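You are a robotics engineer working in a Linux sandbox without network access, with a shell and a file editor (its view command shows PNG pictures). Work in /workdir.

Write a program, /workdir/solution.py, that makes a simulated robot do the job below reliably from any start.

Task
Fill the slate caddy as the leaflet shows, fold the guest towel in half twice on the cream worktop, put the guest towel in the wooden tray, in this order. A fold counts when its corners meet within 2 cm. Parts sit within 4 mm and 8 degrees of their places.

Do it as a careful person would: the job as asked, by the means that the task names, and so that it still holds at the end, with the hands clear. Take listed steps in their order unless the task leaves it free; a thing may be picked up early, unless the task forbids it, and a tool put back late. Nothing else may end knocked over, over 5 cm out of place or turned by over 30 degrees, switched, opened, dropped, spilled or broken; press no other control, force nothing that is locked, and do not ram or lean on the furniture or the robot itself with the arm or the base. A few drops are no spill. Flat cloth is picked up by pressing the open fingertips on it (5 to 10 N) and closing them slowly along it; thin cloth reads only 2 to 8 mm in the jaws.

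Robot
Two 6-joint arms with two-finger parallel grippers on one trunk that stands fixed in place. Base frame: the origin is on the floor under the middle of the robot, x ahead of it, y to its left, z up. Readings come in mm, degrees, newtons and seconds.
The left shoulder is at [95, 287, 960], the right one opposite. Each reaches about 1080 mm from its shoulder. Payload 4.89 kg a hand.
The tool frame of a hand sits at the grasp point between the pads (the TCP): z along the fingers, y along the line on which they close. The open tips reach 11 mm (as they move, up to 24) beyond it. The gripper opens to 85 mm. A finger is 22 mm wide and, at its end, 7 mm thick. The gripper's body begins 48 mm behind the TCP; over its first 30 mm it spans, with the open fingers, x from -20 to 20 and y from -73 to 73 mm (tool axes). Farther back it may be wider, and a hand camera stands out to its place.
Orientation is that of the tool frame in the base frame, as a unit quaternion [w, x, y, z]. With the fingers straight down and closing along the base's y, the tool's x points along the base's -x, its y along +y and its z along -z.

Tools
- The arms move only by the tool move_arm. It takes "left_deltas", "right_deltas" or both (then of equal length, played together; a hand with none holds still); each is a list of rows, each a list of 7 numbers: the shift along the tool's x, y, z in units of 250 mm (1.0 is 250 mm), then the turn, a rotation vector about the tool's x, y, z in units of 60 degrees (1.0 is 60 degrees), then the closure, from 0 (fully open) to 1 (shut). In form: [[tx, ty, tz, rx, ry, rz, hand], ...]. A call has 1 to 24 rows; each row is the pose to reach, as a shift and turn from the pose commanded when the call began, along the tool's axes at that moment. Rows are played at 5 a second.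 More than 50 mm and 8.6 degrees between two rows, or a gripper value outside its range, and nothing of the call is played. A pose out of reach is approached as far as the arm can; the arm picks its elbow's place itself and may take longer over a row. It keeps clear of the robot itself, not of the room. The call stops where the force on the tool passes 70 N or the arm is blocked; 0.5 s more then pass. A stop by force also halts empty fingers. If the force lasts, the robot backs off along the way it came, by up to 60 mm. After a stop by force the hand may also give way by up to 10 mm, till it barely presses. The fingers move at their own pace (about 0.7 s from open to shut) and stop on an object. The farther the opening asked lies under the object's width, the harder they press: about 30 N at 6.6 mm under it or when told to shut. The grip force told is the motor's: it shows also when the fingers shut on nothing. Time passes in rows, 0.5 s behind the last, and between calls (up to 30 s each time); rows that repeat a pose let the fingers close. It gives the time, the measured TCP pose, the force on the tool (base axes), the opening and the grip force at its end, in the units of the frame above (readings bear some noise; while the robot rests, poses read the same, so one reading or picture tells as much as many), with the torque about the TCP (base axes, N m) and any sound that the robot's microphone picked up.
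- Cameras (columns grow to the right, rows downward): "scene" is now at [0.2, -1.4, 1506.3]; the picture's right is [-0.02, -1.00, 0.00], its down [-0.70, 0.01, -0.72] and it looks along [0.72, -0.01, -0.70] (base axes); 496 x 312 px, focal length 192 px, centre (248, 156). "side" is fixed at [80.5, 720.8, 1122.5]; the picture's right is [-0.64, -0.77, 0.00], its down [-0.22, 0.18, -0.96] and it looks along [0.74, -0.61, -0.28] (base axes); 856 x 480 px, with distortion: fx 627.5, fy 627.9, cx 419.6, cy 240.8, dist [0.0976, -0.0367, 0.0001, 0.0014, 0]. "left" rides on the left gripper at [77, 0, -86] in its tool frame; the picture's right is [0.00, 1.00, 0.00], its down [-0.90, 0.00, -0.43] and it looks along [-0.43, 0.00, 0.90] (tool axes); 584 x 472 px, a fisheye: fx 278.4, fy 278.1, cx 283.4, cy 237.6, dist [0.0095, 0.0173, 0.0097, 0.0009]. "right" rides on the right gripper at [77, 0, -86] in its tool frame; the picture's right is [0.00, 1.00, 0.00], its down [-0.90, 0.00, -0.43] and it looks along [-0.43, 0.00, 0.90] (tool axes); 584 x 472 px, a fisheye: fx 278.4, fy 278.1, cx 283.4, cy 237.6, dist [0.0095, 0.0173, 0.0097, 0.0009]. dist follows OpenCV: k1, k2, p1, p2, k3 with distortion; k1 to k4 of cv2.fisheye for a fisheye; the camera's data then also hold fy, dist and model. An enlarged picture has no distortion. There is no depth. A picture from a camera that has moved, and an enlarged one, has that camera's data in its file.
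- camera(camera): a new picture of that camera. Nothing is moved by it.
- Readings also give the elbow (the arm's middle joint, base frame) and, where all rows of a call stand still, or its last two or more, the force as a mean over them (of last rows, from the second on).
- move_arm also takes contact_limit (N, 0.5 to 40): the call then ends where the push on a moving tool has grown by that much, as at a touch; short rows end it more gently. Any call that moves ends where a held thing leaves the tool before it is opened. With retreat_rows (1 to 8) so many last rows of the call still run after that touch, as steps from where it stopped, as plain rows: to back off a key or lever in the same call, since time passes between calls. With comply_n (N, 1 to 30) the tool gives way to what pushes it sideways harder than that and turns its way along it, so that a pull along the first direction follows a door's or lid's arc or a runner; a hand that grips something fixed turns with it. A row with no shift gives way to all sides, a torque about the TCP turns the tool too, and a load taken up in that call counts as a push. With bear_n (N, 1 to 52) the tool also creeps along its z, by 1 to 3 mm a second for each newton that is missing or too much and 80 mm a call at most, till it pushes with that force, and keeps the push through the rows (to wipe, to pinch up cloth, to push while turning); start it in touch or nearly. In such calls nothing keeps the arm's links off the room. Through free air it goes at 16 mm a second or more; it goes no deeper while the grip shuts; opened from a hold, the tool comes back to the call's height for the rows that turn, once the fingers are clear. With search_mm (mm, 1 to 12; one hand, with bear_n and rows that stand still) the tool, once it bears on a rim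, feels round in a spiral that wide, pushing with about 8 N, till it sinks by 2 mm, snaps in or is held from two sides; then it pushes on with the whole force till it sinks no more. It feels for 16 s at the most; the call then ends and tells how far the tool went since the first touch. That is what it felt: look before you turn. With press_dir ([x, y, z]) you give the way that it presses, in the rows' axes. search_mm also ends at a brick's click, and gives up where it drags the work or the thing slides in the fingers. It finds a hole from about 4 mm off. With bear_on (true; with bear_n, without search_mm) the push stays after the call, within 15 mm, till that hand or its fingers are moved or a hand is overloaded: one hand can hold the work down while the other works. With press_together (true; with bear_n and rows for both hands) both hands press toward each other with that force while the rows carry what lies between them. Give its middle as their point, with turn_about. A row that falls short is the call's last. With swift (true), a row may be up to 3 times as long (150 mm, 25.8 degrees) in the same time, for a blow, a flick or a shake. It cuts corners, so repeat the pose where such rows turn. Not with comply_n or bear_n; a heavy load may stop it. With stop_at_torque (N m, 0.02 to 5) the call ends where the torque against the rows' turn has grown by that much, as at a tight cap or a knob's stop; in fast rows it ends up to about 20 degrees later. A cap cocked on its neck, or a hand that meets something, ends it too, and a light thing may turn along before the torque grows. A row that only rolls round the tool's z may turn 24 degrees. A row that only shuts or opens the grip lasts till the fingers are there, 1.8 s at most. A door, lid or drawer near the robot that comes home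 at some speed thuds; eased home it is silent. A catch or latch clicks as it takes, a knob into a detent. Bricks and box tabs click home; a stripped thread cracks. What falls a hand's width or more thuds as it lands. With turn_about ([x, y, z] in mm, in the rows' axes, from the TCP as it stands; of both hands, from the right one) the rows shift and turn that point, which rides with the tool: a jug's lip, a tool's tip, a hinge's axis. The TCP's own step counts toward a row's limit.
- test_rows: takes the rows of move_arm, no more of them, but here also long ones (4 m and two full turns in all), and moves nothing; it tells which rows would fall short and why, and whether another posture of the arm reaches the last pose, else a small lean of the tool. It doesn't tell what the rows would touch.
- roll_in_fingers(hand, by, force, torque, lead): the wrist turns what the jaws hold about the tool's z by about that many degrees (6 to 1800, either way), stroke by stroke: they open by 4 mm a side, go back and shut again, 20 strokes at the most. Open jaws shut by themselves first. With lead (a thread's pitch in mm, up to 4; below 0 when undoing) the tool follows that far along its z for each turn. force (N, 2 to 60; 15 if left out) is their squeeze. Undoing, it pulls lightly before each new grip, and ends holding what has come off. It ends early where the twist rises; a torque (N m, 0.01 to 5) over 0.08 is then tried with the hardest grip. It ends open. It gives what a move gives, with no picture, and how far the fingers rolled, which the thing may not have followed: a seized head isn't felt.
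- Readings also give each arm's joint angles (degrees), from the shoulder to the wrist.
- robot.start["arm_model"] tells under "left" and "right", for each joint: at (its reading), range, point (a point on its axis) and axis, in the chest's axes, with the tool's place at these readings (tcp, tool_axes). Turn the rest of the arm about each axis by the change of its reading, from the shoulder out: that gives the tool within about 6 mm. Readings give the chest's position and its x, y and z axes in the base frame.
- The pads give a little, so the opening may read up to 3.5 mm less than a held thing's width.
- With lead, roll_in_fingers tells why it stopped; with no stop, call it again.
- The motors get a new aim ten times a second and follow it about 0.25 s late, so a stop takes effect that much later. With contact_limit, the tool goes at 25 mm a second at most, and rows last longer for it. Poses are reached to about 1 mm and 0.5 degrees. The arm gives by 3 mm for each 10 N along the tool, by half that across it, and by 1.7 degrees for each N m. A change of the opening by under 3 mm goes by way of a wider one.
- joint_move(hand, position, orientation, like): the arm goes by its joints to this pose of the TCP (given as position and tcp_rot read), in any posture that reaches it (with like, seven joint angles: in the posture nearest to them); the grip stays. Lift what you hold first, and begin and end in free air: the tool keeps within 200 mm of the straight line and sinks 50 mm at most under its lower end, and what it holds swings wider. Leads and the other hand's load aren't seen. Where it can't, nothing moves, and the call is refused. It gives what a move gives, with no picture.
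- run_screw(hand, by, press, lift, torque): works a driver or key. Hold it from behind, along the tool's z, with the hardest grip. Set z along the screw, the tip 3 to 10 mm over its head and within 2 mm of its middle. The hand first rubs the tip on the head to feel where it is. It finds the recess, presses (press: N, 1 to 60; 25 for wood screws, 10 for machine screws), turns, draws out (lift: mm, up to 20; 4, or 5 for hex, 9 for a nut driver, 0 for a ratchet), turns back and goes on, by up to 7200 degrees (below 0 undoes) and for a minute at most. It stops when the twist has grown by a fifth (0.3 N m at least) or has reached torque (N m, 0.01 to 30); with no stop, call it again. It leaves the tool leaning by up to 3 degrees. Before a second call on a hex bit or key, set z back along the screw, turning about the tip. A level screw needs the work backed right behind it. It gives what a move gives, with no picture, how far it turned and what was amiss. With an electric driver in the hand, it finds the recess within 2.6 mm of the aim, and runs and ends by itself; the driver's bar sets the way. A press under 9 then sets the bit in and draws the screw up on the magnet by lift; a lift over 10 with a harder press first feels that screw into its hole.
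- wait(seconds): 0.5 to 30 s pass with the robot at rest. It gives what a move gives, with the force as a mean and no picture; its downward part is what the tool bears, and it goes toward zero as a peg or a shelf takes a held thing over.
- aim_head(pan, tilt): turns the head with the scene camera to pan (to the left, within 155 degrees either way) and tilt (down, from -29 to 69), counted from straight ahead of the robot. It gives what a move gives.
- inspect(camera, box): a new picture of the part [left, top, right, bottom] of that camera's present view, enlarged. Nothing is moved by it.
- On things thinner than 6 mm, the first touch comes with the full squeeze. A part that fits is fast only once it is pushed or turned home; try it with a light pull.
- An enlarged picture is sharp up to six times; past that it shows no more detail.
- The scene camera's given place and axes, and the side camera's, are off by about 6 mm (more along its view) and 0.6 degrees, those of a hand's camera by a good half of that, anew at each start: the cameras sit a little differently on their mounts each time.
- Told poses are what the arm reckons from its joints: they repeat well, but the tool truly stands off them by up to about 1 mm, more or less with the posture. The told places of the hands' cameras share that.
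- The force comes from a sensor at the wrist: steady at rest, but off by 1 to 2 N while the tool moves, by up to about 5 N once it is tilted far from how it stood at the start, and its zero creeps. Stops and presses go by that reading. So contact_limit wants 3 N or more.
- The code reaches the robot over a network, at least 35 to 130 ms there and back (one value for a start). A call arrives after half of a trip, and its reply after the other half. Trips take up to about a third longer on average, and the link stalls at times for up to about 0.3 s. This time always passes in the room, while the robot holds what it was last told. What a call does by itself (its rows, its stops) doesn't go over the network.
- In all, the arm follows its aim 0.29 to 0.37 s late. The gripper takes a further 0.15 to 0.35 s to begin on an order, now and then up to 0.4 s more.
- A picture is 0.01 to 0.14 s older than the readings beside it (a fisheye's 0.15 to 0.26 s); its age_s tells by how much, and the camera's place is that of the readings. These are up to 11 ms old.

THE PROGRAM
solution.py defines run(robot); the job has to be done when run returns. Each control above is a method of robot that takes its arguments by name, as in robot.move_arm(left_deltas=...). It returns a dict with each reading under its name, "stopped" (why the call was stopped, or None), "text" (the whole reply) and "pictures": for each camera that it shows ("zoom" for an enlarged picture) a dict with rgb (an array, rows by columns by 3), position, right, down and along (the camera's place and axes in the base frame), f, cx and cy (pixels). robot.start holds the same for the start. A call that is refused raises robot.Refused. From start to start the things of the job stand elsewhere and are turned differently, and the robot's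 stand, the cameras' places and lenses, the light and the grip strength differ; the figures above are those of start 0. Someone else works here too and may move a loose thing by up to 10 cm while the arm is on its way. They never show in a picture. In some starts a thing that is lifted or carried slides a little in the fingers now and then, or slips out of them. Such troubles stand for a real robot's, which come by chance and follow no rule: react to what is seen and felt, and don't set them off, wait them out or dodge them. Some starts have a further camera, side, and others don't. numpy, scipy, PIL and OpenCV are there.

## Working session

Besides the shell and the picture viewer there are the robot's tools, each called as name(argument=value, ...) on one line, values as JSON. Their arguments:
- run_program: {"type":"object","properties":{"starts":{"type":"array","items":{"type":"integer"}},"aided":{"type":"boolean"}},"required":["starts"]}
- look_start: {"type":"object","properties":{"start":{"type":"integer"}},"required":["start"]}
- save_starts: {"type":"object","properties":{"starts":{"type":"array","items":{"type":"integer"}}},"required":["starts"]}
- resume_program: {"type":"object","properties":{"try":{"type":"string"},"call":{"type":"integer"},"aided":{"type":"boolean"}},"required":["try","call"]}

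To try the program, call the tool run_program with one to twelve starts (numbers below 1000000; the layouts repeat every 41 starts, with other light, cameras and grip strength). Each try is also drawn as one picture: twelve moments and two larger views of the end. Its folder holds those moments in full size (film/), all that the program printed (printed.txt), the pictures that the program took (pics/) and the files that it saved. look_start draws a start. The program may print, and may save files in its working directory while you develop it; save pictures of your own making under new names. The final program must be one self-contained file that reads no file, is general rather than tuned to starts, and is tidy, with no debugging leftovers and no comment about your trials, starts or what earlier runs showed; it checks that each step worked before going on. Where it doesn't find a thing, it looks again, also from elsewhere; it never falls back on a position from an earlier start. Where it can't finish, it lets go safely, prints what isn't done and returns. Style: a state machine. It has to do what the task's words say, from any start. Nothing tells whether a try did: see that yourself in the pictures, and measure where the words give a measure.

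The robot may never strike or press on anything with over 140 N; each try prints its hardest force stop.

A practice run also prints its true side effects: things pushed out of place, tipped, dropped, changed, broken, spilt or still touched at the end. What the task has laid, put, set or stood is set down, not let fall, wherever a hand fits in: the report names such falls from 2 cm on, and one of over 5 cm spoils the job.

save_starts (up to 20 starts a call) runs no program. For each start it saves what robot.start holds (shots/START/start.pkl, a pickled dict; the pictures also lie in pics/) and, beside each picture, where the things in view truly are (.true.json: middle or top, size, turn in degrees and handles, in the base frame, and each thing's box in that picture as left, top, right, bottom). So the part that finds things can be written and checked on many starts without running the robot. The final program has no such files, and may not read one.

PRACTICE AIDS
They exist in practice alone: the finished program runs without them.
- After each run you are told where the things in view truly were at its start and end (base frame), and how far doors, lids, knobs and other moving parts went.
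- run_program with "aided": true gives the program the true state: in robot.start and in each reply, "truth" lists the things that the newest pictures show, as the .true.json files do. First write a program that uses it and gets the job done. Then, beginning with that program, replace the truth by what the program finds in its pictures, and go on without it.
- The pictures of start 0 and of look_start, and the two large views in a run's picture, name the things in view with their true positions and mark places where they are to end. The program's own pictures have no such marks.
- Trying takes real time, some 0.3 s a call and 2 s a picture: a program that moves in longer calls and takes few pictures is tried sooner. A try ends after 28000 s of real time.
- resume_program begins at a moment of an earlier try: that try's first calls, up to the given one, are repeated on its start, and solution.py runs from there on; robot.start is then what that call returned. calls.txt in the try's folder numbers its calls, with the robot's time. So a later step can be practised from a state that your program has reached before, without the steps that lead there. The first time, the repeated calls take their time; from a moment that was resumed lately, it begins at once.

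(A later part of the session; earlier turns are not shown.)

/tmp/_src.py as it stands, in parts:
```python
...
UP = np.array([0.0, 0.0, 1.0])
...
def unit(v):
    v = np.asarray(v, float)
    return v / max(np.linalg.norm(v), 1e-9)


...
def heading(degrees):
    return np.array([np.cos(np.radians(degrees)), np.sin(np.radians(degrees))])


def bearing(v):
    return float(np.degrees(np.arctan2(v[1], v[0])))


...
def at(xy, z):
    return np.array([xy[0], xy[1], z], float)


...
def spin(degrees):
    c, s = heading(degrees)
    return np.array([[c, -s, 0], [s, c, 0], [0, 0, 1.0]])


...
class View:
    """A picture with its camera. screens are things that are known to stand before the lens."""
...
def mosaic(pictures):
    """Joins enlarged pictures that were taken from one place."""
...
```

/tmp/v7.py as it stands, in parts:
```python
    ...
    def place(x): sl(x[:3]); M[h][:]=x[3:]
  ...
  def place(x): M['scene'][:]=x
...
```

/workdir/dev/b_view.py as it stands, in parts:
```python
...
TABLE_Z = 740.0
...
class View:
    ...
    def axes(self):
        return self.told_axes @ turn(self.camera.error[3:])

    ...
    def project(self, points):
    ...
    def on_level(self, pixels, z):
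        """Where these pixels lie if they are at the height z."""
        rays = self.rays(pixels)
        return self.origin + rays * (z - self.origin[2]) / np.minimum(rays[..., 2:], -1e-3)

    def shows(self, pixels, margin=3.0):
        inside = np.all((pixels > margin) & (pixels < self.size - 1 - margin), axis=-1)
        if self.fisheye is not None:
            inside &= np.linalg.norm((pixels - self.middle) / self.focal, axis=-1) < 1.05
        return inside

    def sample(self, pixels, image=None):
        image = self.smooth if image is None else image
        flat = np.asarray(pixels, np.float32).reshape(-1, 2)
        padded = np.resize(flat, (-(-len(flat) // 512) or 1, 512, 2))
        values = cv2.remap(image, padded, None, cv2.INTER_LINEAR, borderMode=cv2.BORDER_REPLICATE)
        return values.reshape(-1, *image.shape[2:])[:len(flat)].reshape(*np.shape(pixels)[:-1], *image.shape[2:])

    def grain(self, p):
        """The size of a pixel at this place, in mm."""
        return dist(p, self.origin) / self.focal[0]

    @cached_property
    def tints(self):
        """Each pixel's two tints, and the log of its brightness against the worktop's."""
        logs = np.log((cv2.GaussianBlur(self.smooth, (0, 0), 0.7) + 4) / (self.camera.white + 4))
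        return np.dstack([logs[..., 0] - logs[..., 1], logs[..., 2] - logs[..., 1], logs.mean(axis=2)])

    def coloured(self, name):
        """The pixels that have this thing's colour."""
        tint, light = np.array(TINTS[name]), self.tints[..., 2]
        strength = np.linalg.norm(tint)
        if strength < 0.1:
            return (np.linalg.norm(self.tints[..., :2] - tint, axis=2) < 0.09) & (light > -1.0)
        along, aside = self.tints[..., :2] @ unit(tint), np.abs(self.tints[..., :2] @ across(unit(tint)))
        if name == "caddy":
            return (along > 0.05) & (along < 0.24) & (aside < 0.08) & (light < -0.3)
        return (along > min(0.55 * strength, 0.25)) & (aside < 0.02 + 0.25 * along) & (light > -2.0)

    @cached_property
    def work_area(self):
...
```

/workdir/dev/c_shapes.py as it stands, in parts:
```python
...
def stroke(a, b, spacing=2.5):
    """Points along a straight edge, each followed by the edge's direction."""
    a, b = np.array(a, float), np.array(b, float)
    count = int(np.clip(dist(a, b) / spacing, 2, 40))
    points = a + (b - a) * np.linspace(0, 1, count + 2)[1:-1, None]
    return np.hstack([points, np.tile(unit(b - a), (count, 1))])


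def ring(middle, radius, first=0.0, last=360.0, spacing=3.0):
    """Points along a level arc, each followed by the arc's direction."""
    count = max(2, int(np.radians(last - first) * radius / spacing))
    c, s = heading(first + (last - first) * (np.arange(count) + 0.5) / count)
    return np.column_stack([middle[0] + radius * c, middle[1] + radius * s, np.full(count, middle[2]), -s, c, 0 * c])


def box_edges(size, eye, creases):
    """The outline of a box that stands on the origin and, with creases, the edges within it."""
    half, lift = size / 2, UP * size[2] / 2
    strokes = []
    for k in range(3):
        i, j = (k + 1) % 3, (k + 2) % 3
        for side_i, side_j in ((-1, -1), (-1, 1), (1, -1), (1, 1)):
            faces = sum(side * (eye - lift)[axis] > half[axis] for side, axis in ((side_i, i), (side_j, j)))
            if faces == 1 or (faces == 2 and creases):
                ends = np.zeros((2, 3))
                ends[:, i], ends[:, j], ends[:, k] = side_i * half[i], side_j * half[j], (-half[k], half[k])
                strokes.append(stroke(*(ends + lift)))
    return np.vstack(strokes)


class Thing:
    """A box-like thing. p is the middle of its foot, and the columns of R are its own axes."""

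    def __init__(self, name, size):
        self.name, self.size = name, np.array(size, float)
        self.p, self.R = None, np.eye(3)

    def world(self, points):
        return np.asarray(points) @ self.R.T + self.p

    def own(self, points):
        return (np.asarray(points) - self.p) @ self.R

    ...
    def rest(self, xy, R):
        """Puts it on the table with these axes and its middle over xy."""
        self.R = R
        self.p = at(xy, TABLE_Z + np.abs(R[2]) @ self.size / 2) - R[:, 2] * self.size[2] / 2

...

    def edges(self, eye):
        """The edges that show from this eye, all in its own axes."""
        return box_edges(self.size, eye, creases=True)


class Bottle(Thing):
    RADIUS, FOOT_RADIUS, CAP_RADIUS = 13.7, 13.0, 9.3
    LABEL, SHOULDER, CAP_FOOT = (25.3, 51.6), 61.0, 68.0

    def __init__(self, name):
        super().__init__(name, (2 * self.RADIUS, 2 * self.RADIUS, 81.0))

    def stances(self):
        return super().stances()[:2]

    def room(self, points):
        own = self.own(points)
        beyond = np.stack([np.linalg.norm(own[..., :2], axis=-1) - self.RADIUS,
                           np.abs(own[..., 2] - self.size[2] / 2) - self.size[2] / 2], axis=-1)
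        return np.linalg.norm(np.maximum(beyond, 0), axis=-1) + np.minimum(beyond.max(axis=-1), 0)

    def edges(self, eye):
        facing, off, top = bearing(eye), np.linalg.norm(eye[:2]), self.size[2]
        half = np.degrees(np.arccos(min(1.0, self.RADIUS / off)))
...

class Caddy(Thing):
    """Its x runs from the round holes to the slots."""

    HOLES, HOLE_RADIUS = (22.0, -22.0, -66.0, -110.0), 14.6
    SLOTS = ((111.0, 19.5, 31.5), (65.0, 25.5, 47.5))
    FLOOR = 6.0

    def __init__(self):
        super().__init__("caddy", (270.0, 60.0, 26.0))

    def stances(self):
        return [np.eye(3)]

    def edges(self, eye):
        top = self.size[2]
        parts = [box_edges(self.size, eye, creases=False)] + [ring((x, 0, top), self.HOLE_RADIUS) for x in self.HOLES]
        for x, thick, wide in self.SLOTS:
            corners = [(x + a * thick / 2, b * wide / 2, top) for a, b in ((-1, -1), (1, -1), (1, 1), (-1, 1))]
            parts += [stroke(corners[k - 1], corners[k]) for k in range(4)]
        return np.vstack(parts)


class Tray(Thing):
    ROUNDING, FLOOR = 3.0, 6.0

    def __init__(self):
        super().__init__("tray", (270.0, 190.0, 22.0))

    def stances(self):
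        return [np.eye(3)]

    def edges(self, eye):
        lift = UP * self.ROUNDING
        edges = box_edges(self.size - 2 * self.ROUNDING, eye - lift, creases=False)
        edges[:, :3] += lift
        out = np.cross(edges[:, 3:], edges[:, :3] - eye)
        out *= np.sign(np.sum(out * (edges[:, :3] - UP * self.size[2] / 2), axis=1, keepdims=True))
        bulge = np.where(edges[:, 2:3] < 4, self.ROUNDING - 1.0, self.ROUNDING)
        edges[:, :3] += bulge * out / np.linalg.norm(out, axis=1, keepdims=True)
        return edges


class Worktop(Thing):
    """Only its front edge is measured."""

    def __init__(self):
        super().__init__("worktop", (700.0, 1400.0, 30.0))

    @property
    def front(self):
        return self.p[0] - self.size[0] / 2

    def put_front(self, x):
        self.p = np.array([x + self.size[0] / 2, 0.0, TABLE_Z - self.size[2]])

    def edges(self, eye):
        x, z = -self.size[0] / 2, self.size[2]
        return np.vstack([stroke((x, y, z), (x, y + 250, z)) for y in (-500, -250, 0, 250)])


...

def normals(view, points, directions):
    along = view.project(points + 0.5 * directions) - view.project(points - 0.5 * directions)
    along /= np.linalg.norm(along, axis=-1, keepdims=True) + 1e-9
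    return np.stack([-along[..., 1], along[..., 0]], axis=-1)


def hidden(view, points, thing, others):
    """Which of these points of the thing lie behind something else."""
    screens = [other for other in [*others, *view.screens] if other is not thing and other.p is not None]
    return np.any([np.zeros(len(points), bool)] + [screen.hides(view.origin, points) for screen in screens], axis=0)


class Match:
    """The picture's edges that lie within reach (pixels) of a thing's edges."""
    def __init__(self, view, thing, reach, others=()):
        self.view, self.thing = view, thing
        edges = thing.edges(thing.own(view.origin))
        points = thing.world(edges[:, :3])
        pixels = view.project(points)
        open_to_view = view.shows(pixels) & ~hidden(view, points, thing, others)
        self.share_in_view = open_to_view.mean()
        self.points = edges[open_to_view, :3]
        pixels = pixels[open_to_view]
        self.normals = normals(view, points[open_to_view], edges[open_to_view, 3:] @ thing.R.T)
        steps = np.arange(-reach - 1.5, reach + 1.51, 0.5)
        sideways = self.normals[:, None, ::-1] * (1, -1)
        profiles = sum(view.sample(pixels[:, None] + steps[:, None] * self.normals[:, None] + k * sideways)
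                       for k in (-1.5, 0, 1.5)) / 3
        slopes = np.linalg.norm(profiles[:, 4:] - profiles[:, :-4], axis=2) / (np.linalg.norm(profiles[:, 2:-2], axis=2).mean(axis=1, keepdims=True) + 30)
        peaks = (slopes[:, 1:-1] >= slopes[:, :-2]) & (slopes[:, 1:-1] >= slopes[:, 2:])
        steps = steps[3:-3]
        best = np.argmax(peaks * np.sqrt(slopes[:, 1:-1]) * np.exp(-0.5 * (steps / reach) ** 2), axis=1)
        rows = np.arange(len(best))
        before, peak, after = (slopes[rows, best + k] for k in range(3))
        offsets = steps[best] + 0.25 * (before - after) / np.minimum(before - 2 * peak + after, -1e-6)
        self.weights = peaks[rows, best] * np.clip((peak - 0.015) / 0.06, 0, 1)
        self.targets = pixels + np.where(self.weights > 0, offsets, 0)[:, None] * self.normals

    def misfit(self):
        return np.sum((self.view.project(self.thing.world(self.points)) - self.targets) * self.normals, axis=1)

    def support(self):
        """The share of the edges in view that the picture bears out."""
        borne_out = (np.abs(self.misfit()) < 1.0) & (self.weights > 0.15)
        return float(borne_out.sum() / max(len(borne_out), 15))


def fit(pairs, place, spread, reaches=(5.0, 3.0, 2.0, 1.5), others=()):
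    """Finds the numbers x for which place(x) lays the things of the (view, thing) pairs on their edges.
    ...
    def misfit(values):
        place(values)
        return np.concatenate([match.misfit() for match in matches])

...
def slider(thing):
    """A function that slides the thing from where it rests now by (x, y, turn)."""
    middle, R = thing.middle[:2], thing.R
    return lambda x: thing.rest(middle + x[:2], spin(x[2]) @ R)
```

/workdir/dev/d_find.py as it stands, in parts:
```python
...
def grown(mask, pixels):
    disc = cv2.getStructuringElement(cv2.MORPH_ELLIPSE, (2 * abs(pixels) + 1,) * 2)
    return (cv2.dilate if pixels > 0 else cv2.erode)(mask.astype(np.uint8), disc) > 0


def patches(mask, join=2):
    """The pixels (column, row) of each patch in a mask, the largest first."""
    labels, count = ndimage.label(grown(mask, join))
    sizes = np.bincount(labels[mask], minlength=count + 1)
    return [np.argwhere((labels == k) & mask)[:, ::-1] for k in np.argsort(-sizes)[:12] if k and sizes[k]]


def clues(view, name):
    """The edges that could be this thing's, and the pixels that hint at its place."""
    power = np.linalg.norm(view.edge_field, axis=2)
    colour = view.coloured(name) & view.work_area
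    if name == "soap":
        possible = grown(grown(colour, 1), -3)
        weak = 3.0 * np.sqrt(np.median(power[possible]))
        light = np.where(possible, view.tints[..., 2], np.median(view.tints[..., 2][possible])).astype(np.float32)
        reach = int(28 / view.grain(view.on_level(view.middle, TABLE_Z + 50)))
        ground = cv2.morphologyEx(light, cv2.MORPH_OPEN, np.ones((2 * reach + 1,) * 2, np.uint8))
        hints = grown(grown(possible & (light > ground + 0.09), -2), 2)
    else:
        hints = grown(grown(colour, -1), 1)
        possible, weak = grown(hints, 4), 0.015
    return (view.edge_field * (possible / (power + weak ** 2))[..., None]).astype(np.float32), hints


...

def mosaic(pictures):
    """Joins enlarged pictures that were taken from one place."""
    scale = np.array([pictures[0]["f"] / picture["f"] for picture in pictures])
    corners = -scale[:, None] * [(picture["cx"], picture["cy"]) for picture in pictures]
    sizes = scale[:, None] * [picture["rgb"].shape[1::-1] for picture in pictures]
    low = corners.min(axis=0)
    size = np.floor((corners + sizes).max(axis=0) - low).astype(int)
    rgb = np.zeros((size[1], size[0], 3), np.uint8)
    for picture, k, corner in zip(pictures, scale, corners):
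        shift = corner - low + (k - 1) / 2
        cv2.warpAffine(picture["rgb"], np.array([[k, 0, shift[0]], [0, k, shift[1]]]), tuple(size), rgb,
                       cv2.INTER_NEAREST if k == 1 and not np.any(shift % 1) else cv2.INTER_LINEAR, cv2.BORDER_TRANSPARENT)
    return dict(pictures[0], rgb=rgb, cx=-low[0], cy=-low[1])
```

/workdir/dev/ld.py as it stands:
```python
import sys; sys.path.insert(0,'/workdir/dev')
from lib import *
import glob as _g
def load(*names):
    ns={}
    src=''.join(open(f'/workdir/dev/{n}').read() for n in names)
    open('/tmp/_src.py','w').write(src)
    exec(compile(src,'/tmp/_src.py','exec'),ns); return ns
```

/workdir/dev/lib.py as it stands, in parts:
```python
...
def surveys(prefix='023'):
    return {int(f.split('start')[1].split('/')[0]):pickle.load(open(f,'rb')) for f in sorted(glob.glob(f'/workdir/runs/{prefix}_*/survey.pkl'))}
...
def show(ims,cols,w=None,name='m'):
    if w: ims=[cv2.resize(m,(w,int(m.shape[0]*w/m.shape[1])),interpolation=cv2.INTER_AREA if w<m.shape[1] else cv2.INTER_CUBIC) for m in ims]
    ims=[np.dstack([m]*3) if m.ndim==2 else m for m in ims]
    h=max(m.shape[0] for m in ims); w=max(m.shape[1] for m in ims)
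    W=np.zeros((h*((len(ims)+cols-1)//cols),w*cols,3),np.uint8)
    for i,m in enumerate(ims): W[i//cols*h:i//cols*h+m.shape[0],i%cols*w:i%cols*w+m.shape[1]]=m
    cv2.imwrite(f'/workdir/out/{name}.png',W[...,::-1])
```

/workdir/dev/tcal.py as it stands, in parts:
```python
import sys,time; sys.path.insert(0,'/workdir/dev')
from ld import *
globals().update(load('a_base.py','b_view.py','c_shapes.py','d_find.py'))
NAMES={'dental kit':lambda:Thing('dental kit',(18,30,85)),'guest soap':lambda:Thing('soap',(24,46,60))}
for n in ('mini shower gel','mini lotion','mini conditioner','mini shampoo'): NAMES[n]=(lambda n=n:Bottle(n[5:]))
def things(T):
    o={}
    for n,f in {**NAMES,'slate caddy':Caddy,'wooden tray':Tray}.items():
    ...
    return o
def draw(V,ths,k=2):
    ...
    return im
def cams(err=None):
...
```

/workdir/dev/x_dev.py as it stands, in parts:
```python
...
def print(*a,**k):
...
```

View /workdir/out/m.png

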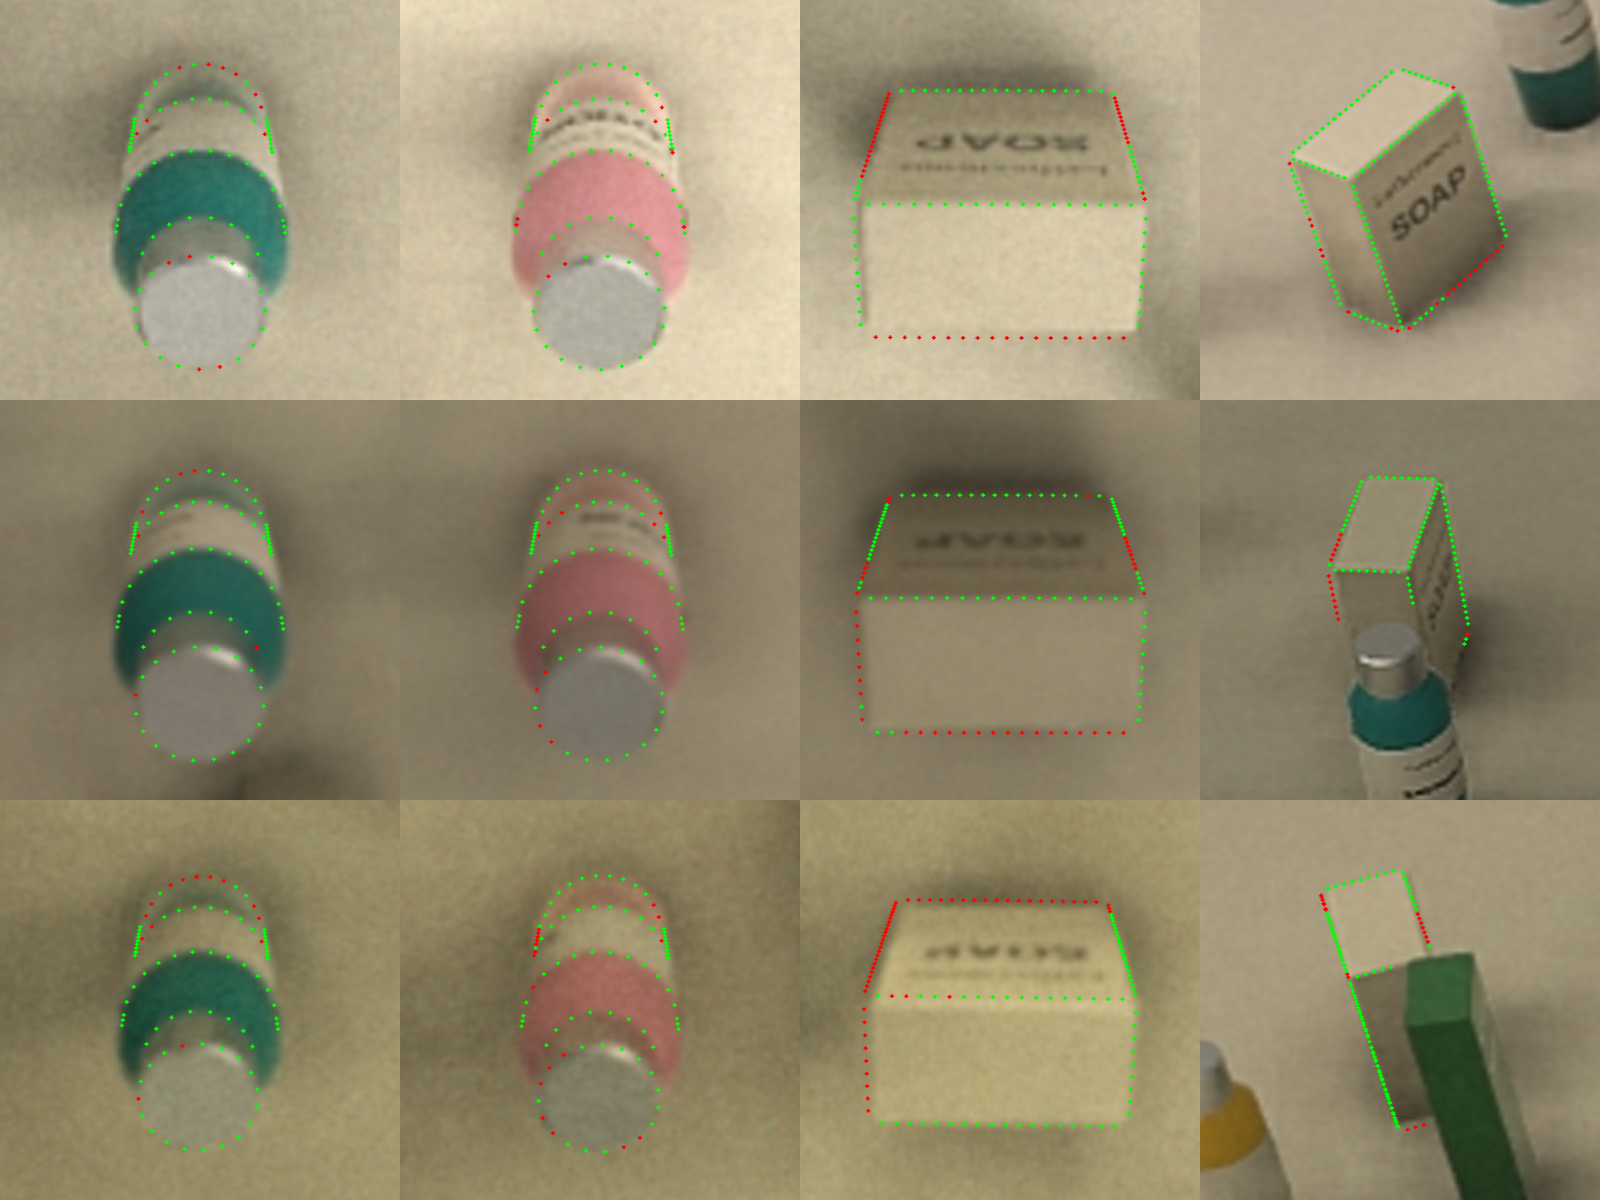

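```bash
cd /workdir && python3 - <<'E'
s=open('dev/b_view.py').read()
a=s.index('    @cached_property\n    def edge_field')
s=s[:a]+'''    @cached_property
    def edge_field(self):
        """The sharp edges as vectors of twice their angle, nearly 1 long where they stand out of the grain."""
        logs = np.log(self.smooth + 25)
        logs -= cv2.GaussianBlur(logs, (0, 0), 3.5)
        gx, gy = (cv2.Sobel(logs, cv2.CV_32F, *order) / 8 for order in ((1, 0), (0, 1)))
        field = np.dstack([(gx * gx - gy * gy).mean(axis=2), (2 * gx * gy).mean(axis=2)])
        field = cv2.GaussianBlur(field, (0, 0), 0.8)
        power = np.linalg.norm(field, axis=2, keepdims=True)
        return (field / (power + 10 * np.percentile(power[self.rgb.min(axis=2) > 30], 35) + 1e-6)).astype(np.float32)
'''
open('dev/b_view.py','w').write(s)

s=open('dev/c_shapes.py').read()
a=s.index('def box_edges'); b=s.index('class Thing:')
s=s[:a]+'''def box_edges(size, eye, rounding=0.0, creases=False):
    """The outline of a box with rounded edges that stands on the origin and, with creases, the edges within it."""
    half, middle = size / 2 - rounding, UP * size[2] / 2
    strokes = []
    for k in range(3):
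        i, j = (k + 1) % 3, (k + 2) % 3
        for side_i, side_j in ((-1, -1), (-1, 1), (1, -1), (1, 1)):
            faces = sum(side * (eye - middle)[axis] > half[axis] for side, axis in ((side_i, i), (side_j, j)))
            if faces == 1 or (faces == 2 and creases):
                ends, out = np.zeros((2, 3)), np.zeros(3)
                out[i], out[j] = side_i, side_j
                ends[:] = out * half
                ends[:, k] = -half[k], half[k]
                if faces == 1:
                    sideways = np.cross(ends[1] - ends[0], ends[0] + middle - eye)
                    out = sideways * np.sign(sideways @ out)
                strokes.append(stroke(*(ends + middle + rounding * unit(out))))
    return np.vstack(strokes)


'''+s[b:]
s=s.replace('''    def __init__(self, name, size):
        self.name, self.size = name, np.array(size, float)
''','''    def __init__(self, name, size, rounding=0.0):
        self.name, self.size, self.rounding = name, np.array(size, float), rounding
''').replace('return box_edges(self.size, eye, creases=True)','''return box_edges(self.size, eye, self.rounding, creases=True)

    def inside(self):
        """Points that show its colour from all sides, in its own axes."""
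        return self.size * np.mgrid[-0.3:0.31:0.6, -0.3:0.31:0.3, 0.3:0.71:0.2].reshape(3, -1).T''').replace('box_edges(self.size, eye, creases=False)','box_edges(self.size, eye)')
a=s.index('class Tray'); b=s.index('class Worktop')
s=s[:a]+'''class Tray(Thing):
    FLOOR = 6.0

    def __init__(self):
        super().__init__("tray", (270.0, 190.0, 22.0))

    def stances(self):
        return [np.eye(3)]

    def edges(self, eye):
        rim, foot = box_edges(self.size, eye, 3.0), box_edges(self.size, eye, 5.5)
        return np.vstack([rim[rim[:, 2] > 15], foot[foot[:, 2] < 6]])


'''+s[b:]
a=s.index('    def edges(self, eye):\n        facing'); b=s.index('class Caddy')
s=s[:a]+'''    def edges(self, eye):
        facing, top = bearing(eye), self.size[2]
        half = np.degrees(np.arccos(min(1.0, self.RADIUS / np.linalg.norm(eye[:2]))))
        steep = np.degrees(np.arctan2(eye[2] - self.SHOULDER, np.linalg.norm(eye[:2])))
        parts = [ring((0, 0, top), self.CAP_RADIUS)] if steep > 0 else []
        if steep > 83:
            return np.vstack(parts + [ring((0, 0, self.SHOULDER), self.RADIUS)])
        parts += [ring((0, 0, z), radius, facing - half, facing + half) for z, radius in
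                  ((0.5, self.FOOT_RADIUS), (self.LABEL[0], self.RADIUS), (self.LABEL[1], self.RADIUS),
                   (self.CAP_FOOT, self.CAP_RADIUS))]
        for sign in (-1, 1):
            side = heading(facing + sign * half) * self.RADIUS
            parts += [stroke(at(side, low), at(side, high)) for low, high in
                      ((2, self.LABEL[0]), (self.LABEL[1], self.SHOULDER))]
            if steep > 55:
                parts.append(ring((0, 0, self.SHOULDER), self.RADIUS, *sorted(facing + sign * np.array([half, 125]))))
        return np.vstack(parts)

    def inside(self):
        return ring((0, 0, 60.0), 12.0, spacing=6.0)[:, :3]


'''+s[b:]
a=s.index('def normals(view'); b=s.index('def hidden')
s=s[:a]+'''def normals(view, points, directions):
    """The normals of these edges in the picture, and how little each is foreshortened."""
    along = view.project(points + 0.5 * directions) - view.project(points - 0.5 * directions)
    lengths = np.linalg.norm(along, axis=1) + 1e-9
    return along[:, ::-1] * (-1, 1) / lengths[:, None], lengths / lengths.max()


def doubled(vectors):
    x, y = vectors.T
    return np.column_stack([x * x - y * y, 2 * x * y])


'''+s[b:]
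s=s.replace('''        self.share_in_view = open_to_view.mean()
        self.points = edges[open_to_view, :3]
        pixels = pixels[open_to_view]
        self.normals = normals(view, points[open_to_view], edges[open_to_view, 3:] @ thing.R.T)
''','''        self.normals, self.lengths = normals(view, points, edges[:, 3:] @ thing.R.T)
        self.share_in_view = self.lengths[open_to_view].sum() / self.lengths.sum()
        self.points, pixels, self.normals, self.lengths = (
            values[open_to_view] for values in (edges[:, :3], pixels, self.normals, self.lengths))
''').replace('self.weights = peaks[rows, best] * np.clip','self.weights = self.lengths * peaks[rows, best] * np.clip')
s=s.replace('''        borne_out = (np.abs(self.misfit()) < 1.0) & (self.weights > 0.15)
        return float(borne_out.sum() / max(len(borne_out), 15))''','''        seen = self.view.sample(self.view.project(self.thing.world(self.points)), self.view.edge_field)
        borne_out = np.clip(np.sum(seen * doubled(self.normals), axis=1) / 0.5, -0.3, 1.0)
        return float(borne_out @ self.lengths / max(self.lengths.sum(), 10.0))''')
open('dev/c_shapes.py','w').write(s)

s=open('dev/d_find.py').read()
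a=s.index('def clues'); b=s.index('def mosaic')
s=s[:a]+'''def hints(view, thing, others):
    """The edges that could be this thing's, and patches of pixels that hint at its place."""
    colour = view.coloured(thing.name) & view.work_area
    if thing.name != "soap":
        return view.edge_field, patches(grown(grown(colour, -1), 1), join=5)[:4]
    free = grown(grown(colour, 1), -3).astype(np.uint8)
    for other in others:
        if other is not thing and other.p is not None:
            outline = view.project(other.world(other.edges(other.own(view.origin))[:, :3]))
            hull = cv2.convexHull(np.clip(outline, -2000, 4000).astype(np.int32))
            cv2.polylines(cv2.fillConvexPoly(free, hull, 0), [hull], True, 0, 7)
    field = view.edge_field * free[..., None]
    radius = 14 / view.grain(view.on_level(view.middle, TABLE_Z + 40))
    corners = cv2.GaussianBlur(np.linalg.norm(field, axis=2) ** 2, (0, 0), radius) - np.linalg.norm(
        cv2.GaussianBlur(field * np.linalg.norm(field, axis=2, keepdims=True), (0, 0), radius), axis=2)
    peaks = np.argwhere((corners == ndimage.maximum_filter(corners, int(4 * radius))) & (corners > 0.01))
    return field, [peak[None, ::-1] for peak in sorted(peaks, key=lambda peak: -corners[tuple(peak)])[:5]]


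def search(view, field, colour, thing, middle, turns, step):
    """Tries the thing at these orientations all round middle, and leaves it where the picture agrees best."""
    shifts = np.mgrid[-42:43:step, -42:43:step, 0:1].reshape(3, -1).T[:, None]
    best = (-1.0, middle, turns[0])
    for R in turns:
        thing.rest(middle, R)
        edges = thing.edges(thing.own(view.origin))
        edges = edges[::max(1, len(edges) // 50)]
        points = thing.world(edges[:, :3])
        ways, lengths = normals(view, points, edges[:, 3:] @ R.T)
        scores = np.sum(view.sample(view.project(points + shifts), field) * doubled(ways), axis=2) @ lengths
        filled = view.sample(view.project(thing.world(thing.inside()) + shifts), colour).mean(axis=1)
        scores *= np.minimum(filled + 0.2, 0.7) / (0.7 * lengths.sum())
        if scores.max() > best[0]:
            best = (scores.max(), middle + shifts[scores.argmax(), 0, :2], R)
    thing.rest(*best[1:])
    return best[0]


def likeness(view, thing, others):
    """How much of the thing's inside has its colour, counting what is in view."""
    points = thing.world(thing.inside())
    pixels = view.project(points)
    open_to_view = view.shows(pixels) & ~hidden(view, points, thing, others)
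    colour = view.sample(pixels[open_to_view], view.coloured(thing.name).astype(np.float32))
    return float((colour.sum() + 0.5) / (len(colour) + 1))


def follow(views, thing, others, reaches=(4.0, 2.5, 1.5, 1.5)):
    """Fits the thing from where it is thought to rest. Returns how well the views bear it out, up to 1."""
    twist = 1e-3 if isinstance(thing, Bottle) and thing.standing else 5.0
    matches = fit([(view, thing) for view in views], slider(thing), (5.0, 5.0, twist), reaches, others)
    shares = np.array([match.share_in_view for match in matches])
    marks = [match.support() * min(1.0, 0.2 + likeness(match.view, thing, others) / 0.4) for match in matches]
    return float(shares @ marks / max(shares.sum(), 0.5))


def orientations(thing, stance, spots):
    """Lists of the orientations to try; a large thing lies nearly along the spots of its colour."""
    if thing.size.max() > 150:
        _, sides, angle = cv2.minAreaRect(spots)
        angle += 90 * (sides[1] > sides[0])
        ways = [angle + flip + np.arange(-6, 7, 1.5) for flip in (0, 180) if 100 < max(sides) < 500]
    elif isinstance(thing, Bottle):
        ways = [[0.0] if stance[2, 2] > 0.9 else np.arange(0, 360, 8)]
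    else:
        ways = [np.arange(0, 180, 7.5)]
    return [[spin(yaw) @ stance for yaw in yaws] for yaws in ways]


def find(views, thing, others):
    """Seeks the thing all over the views and leaves it at the best place. Returns how sure that is, up to 1."""
    best, sure = (0.0, thing.p, thing.R), 0.0
    for view in views:
        field, clues = hints(view, thing, others)
        colour = view.coloured(thing.name).astype(np.float32)
        for pixels in clues:
            for stance in thing.stances():
                height = np.abs(stance[2]) @ thing.size
                spots = view.on_level(pixels, TABLE_Z + 0.6 * height)[:, :2].astype(np.float32)
                middle = np.array(cv2.minAreaRect(spots)[0])
                grain = view.grain(at(middle, TABLE_Z + height))
                step = max(2.5, 1.5 * grain)
                blurred = cv2.GaussianBlur(field, (0, 0), 0.25 * step / grain)
                for turns in orientations(thing, stance, spots):
                    if search(view, blurred, colour, thing, middle, turns, step) > 0.15:
                        trust = follow(views, thing, others)
                        merit = trust * (1.0 if thing.standing else 0.8)
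                        if merit > best[0]:
                            best, sure = (merit, thing.p, thing.R), trust
            if sure > 0.85:
                break
    _, thing.p, thing.R = best
    return sure


'''+s[b:]
open('dev/d_find.py','w').write(s)
s=open('dev/tcal.py').read()
s=s.replace("(24,46,60))","(24,46,60),1.5)").replace("(18,30,85))","(18,30,85),0.5)")
open('dev/tcal.py','w').write(s)
E
python3 /tmp/v9.py head > /tmp/o1 & python3 /tmp/v9.py close > /tmp/o2; wait; cat /tmp/o1; cut -d'|' -f3- /tmp/o2
```

```text
0 6.0 addy 1.00 0.6 | tray 1.00 0.7 |  kit 0.91 0.8 |  gel 0.90 1.0 | tion 0.90 1.2 | oner 0.93 1.0 | mpoo 0.90 0.8 | soap 0.94 0.9
1 7.4 addy 1.00 1.0 | tray 1.00 1.6 |  kit 0.93 2.0 |  gel 0.95 1.3 | tion 0.90 1.4 | oner 0.93 1.9 | mpoo 0.65 2.8 | soap 0.70 9.0
11 5.7 addy 1.00 0.6 | tray 1.00 1.1 |  kit 0.99 1.2 |  gel 0.94 0.9 | tion 0.93 0.2 | oner 0.94 1.4 | mpoo 0.90 0.8 | soap 0.99 0.8
17 3.4 addy 1.00 0.2 | tray 1.00 1.1 |  kit 0.93 0.9/3 |  gel 0.97 1.3 | tion 0.92 1.1 | oner 0.98 0.2 | mpoo 0.93 0.7 | soap 0.90 1.0
22 5.5 addy 1.00 1.4 | tray 1.00 3.0 |  kit 0.98 5.1 |  gel 0.90 4.8 | tion 0.93 2.2 | oner 0.93 3.3 | mpoo 0.93 1.8 | soap 0.90 6.1
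25 5.5 addy 1.00 1.3 | tray 1.00 2.0 |  kit 0.98 1.7 |  gel 0.97 1.0 | tion 0.93 1.7 | oner 0.93 3.1 | mpoo 0.95 2.1 | soap 0.92 0.8
31 6.4 addy 0.99 0.9 | tray 1.00 2.4 |  kit 0.98 0.1 |  gel 0.93 1.5 | tion 0.94 1.9 | oner 0.95 1.9 | mpoo 0.91 1.6 | soap 0.84 2.0
33 7.4 addy 1.00 1.2 | tray 1.00 2.2 |  kit 0.97 1.9 |  gel 0.84 1.6 | tion 0.87 0.4 | oner 0.88 1.3 | mpoo 0.92 0.7 | soap 0.60 393.4/61
34 5.8 addy 1.00 1.2 | tray 1.00 0.6 |  kit 0.94 1.1/2 |  gel 0.95 0.6 | tion 0.92 1.7 | oner 0.94 1.3 | mpoo 0.91 1.4 | soap 0.83 0.9
40 5.9 addy 1.00 1.1 | tray 1.00 1.7 |  kit 0.99 2.6 |  gel 0.93 3.2 | tion 0.90 2.9 | oner 0.66 1.9 | mpoo 0.86 0.7 | soap 0.87 2.7
5 5.6 addy 1.00 1.1 | tray 1.00 0.5 |  kit 0.92 0.9/-2 |  gel 0.92 1.7 | tion 0.95 2.4 | oner 0.96 0.6 | mpoo 0.96 2.5 | soap 0.96 2.4/-2
8 7.3 addy 1.00 0.7 | tray 1.00 2.0 |  kit 0.99 1.3 |  gel 0.89 3.1 | tion 0.88 1.1 | oner 0.77 0.7 | mpoo 0.88 1.5 | soap 0.68 403.9/-23
  kit 0.90 1.0 |  gel 0.91 1.3 | tion 0.95 0.9 | oner 0.88 0.8 | mpoo 0.95 1.2 | soap 0.88 0.4
  kit 0.95 1.3 |  gel 0.97 0.3 | tion 0.95 0.6 | oner 0.99 0.5 | mpoo 0.98 0.6 | soap 0.96 0.7
  kit 0.96 0.4 |  gel 0.99 0.7 | tion 0.99 0.4 | oner 0.96 0.2 | mpoo 0.99 1.2 | soap 0.95 0.8
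  kit 0.98 1.2 |  gel 0.94 0.9 | tion 0.95 0.7 | oner 0.96 0.5 | mpoo 0.97 1.0 | soap 0.97 0.3
  kit 0.97 1.3 |  gel 0.98 1.6 | tion 0.96 1.6 | oner 0.94 2.0 | mpoo 0.91 1.5 | soap 0.98 1.7
  kit 0.99 1.7 |  gel 0.86 0.6 | tion 0.89 0.4 | oner 0.92 0.5 | mpoo 0.93 0.9 | soap 0.90 0.8
  kit 0.91 0.4 |  gel 0.86 0.5 | tion 0.84 0.6 | oner 0.86 0.7 | mpoo 0.93 0.7 | soap 0.79 0.6
  kit 0.90 1.1 |  gel 0.83 0.9 | tion 0.84 0.6 | oner 0.90 1.0 | mpoo 0.88 1.2 | soap 0.98 1.4
  kit 0.98 0.1 |  gel 0.95 0.3 | tion 0.99 1.0 | oner 0.98 0.5 | mpoo 1.00 0.8 | soap 0.98 0.9
  kit 0.98 1.2 |  gel 0.96 1.0 | tion 0.96 1.5 | oner 0.99 1.1 | mpoo 0.96 0.8 | soap 0.99 1.0
  kit 0.88 0.6 |  gel 0.95 0.6 | tion 0.87 0.2 | oner 0.90 0.5 | mpoo 0.96 0.6 | soap 0.92 0.7/2
  kit 0.96 0.7 |  gel 0.99 0.1 | tion 0.94 0.2 | oner 0.97 0.3 | mpoo 0.97 0.5 | soap 0.96 0.9
```

```bash
cd /workdir && cat > /tmp/v12.py <<'E'
import sys; sys.path.insert(0,'/workdir/dev')
from tcal import *
S=surveys(); cal=pickle.load(open('out/cal.pkl','rb'))
ims=[]
for s in (1,8,33):
  D=S[s]; C=cams(cal[s][0]); O=things(D[-1]['truth'])
  H=View(C['scene'],mosaic([d['pic'] for d in get(D,'zoom')])); t=O['guest soap']
  f,cl=hints(H,t,O.values()); find([H],t,O.values())
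  im=draw(H,[t],1)
  for i,c in enumerate(cl): cv2.putText(im,str(i),tuple(int(v) for v in c[0]),0,0.7,(0,0,255),2)
  ims.append(im[:,:900]); ims.append((np.linalg.norm(f,axis=2)*255).astype(np.uint8)[:,:900])
show(ims,2)
E
python3 /tmp/v12.py
```

```text
(no output)
```

View /workdir/out/m.png

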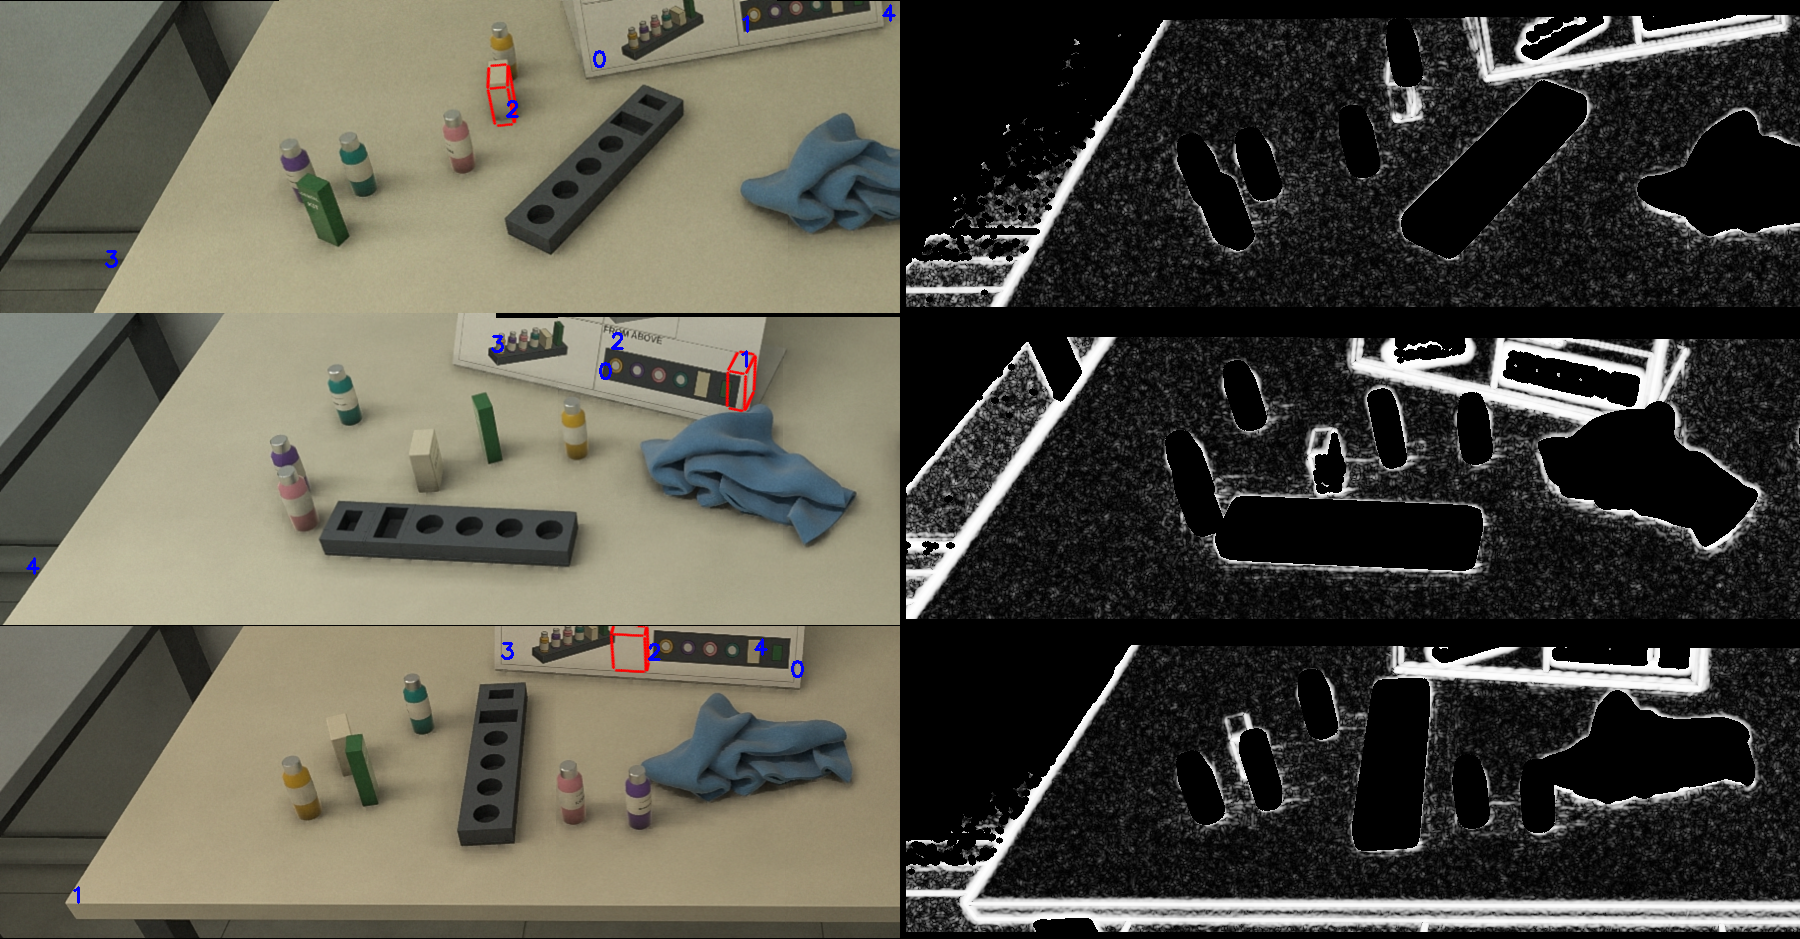

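```bash
cd /workdir && cat > /tmp/v13.py <<'E'
import sys; sys.path.insert(0,'/workdir/dev')
from tcal import *
S=surveys(); cal=pickle.load(open('out/cal.pkl','rb'))
ims=[]
for s in (0,8,33,25):
  D=S[s]; C=cams(cal[s][0]); T=D[-1]['truth']['leaflet']; print(T)
  View(C['scene'],get(D,'scene')[0]['pic'])
  V=View(C['scene'],get(D,'leaflet')[0]['pic']); R=spin(T['yaw']+90); c=at(T['centre'],740)
  y,h=np.meshgrid(np.arange(230,-230,-0.5),np.arange(320,-20,-0.5)); tilt=np.radians(62)
  P=np.stack([-96.5+h*np.cos(tilt),y,h*np.sin(tilt)],-1)@R.T+c
  ims.append(V.sample(V.project(P),V.rgb))
show(ims,2)
E
python3 /tmp/v13.py
```

```text
{'name': 'leaflet', 'centre': [1157.0, 40.0, 873.0], 'size': [420.0, 193.0, 265.0], 'yaw': -77.0, 'tilt': 0, 'foot_top_z': [740.0, 1005.0]}
{'name': 'leaflet', 'centre': [1072.0, 123.0, 873.0], 'size': [420.0, 193.0, 265.0], 'yaw': -109.0, 'tilt': 0, 'foot_top_z': [740.0, 1005.0]}
{'name': 'leaflet', 'centre': [1136.0, 66.0, 873.0], 'size': [420.0, 193.0, 265.0], 'yaw': -95.0, 'tilt': 0, 'foot_top_z': [740.0, 1005.0]}
{'name': 'leaflet', 'centre': [1115.0, 106.0, 873.0], 'size': [420.0, 193.0, 265.0], 'yaw': -89.0, 'tilt': 0, 'foot_top_z': [740.0, 1005.0]}
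```

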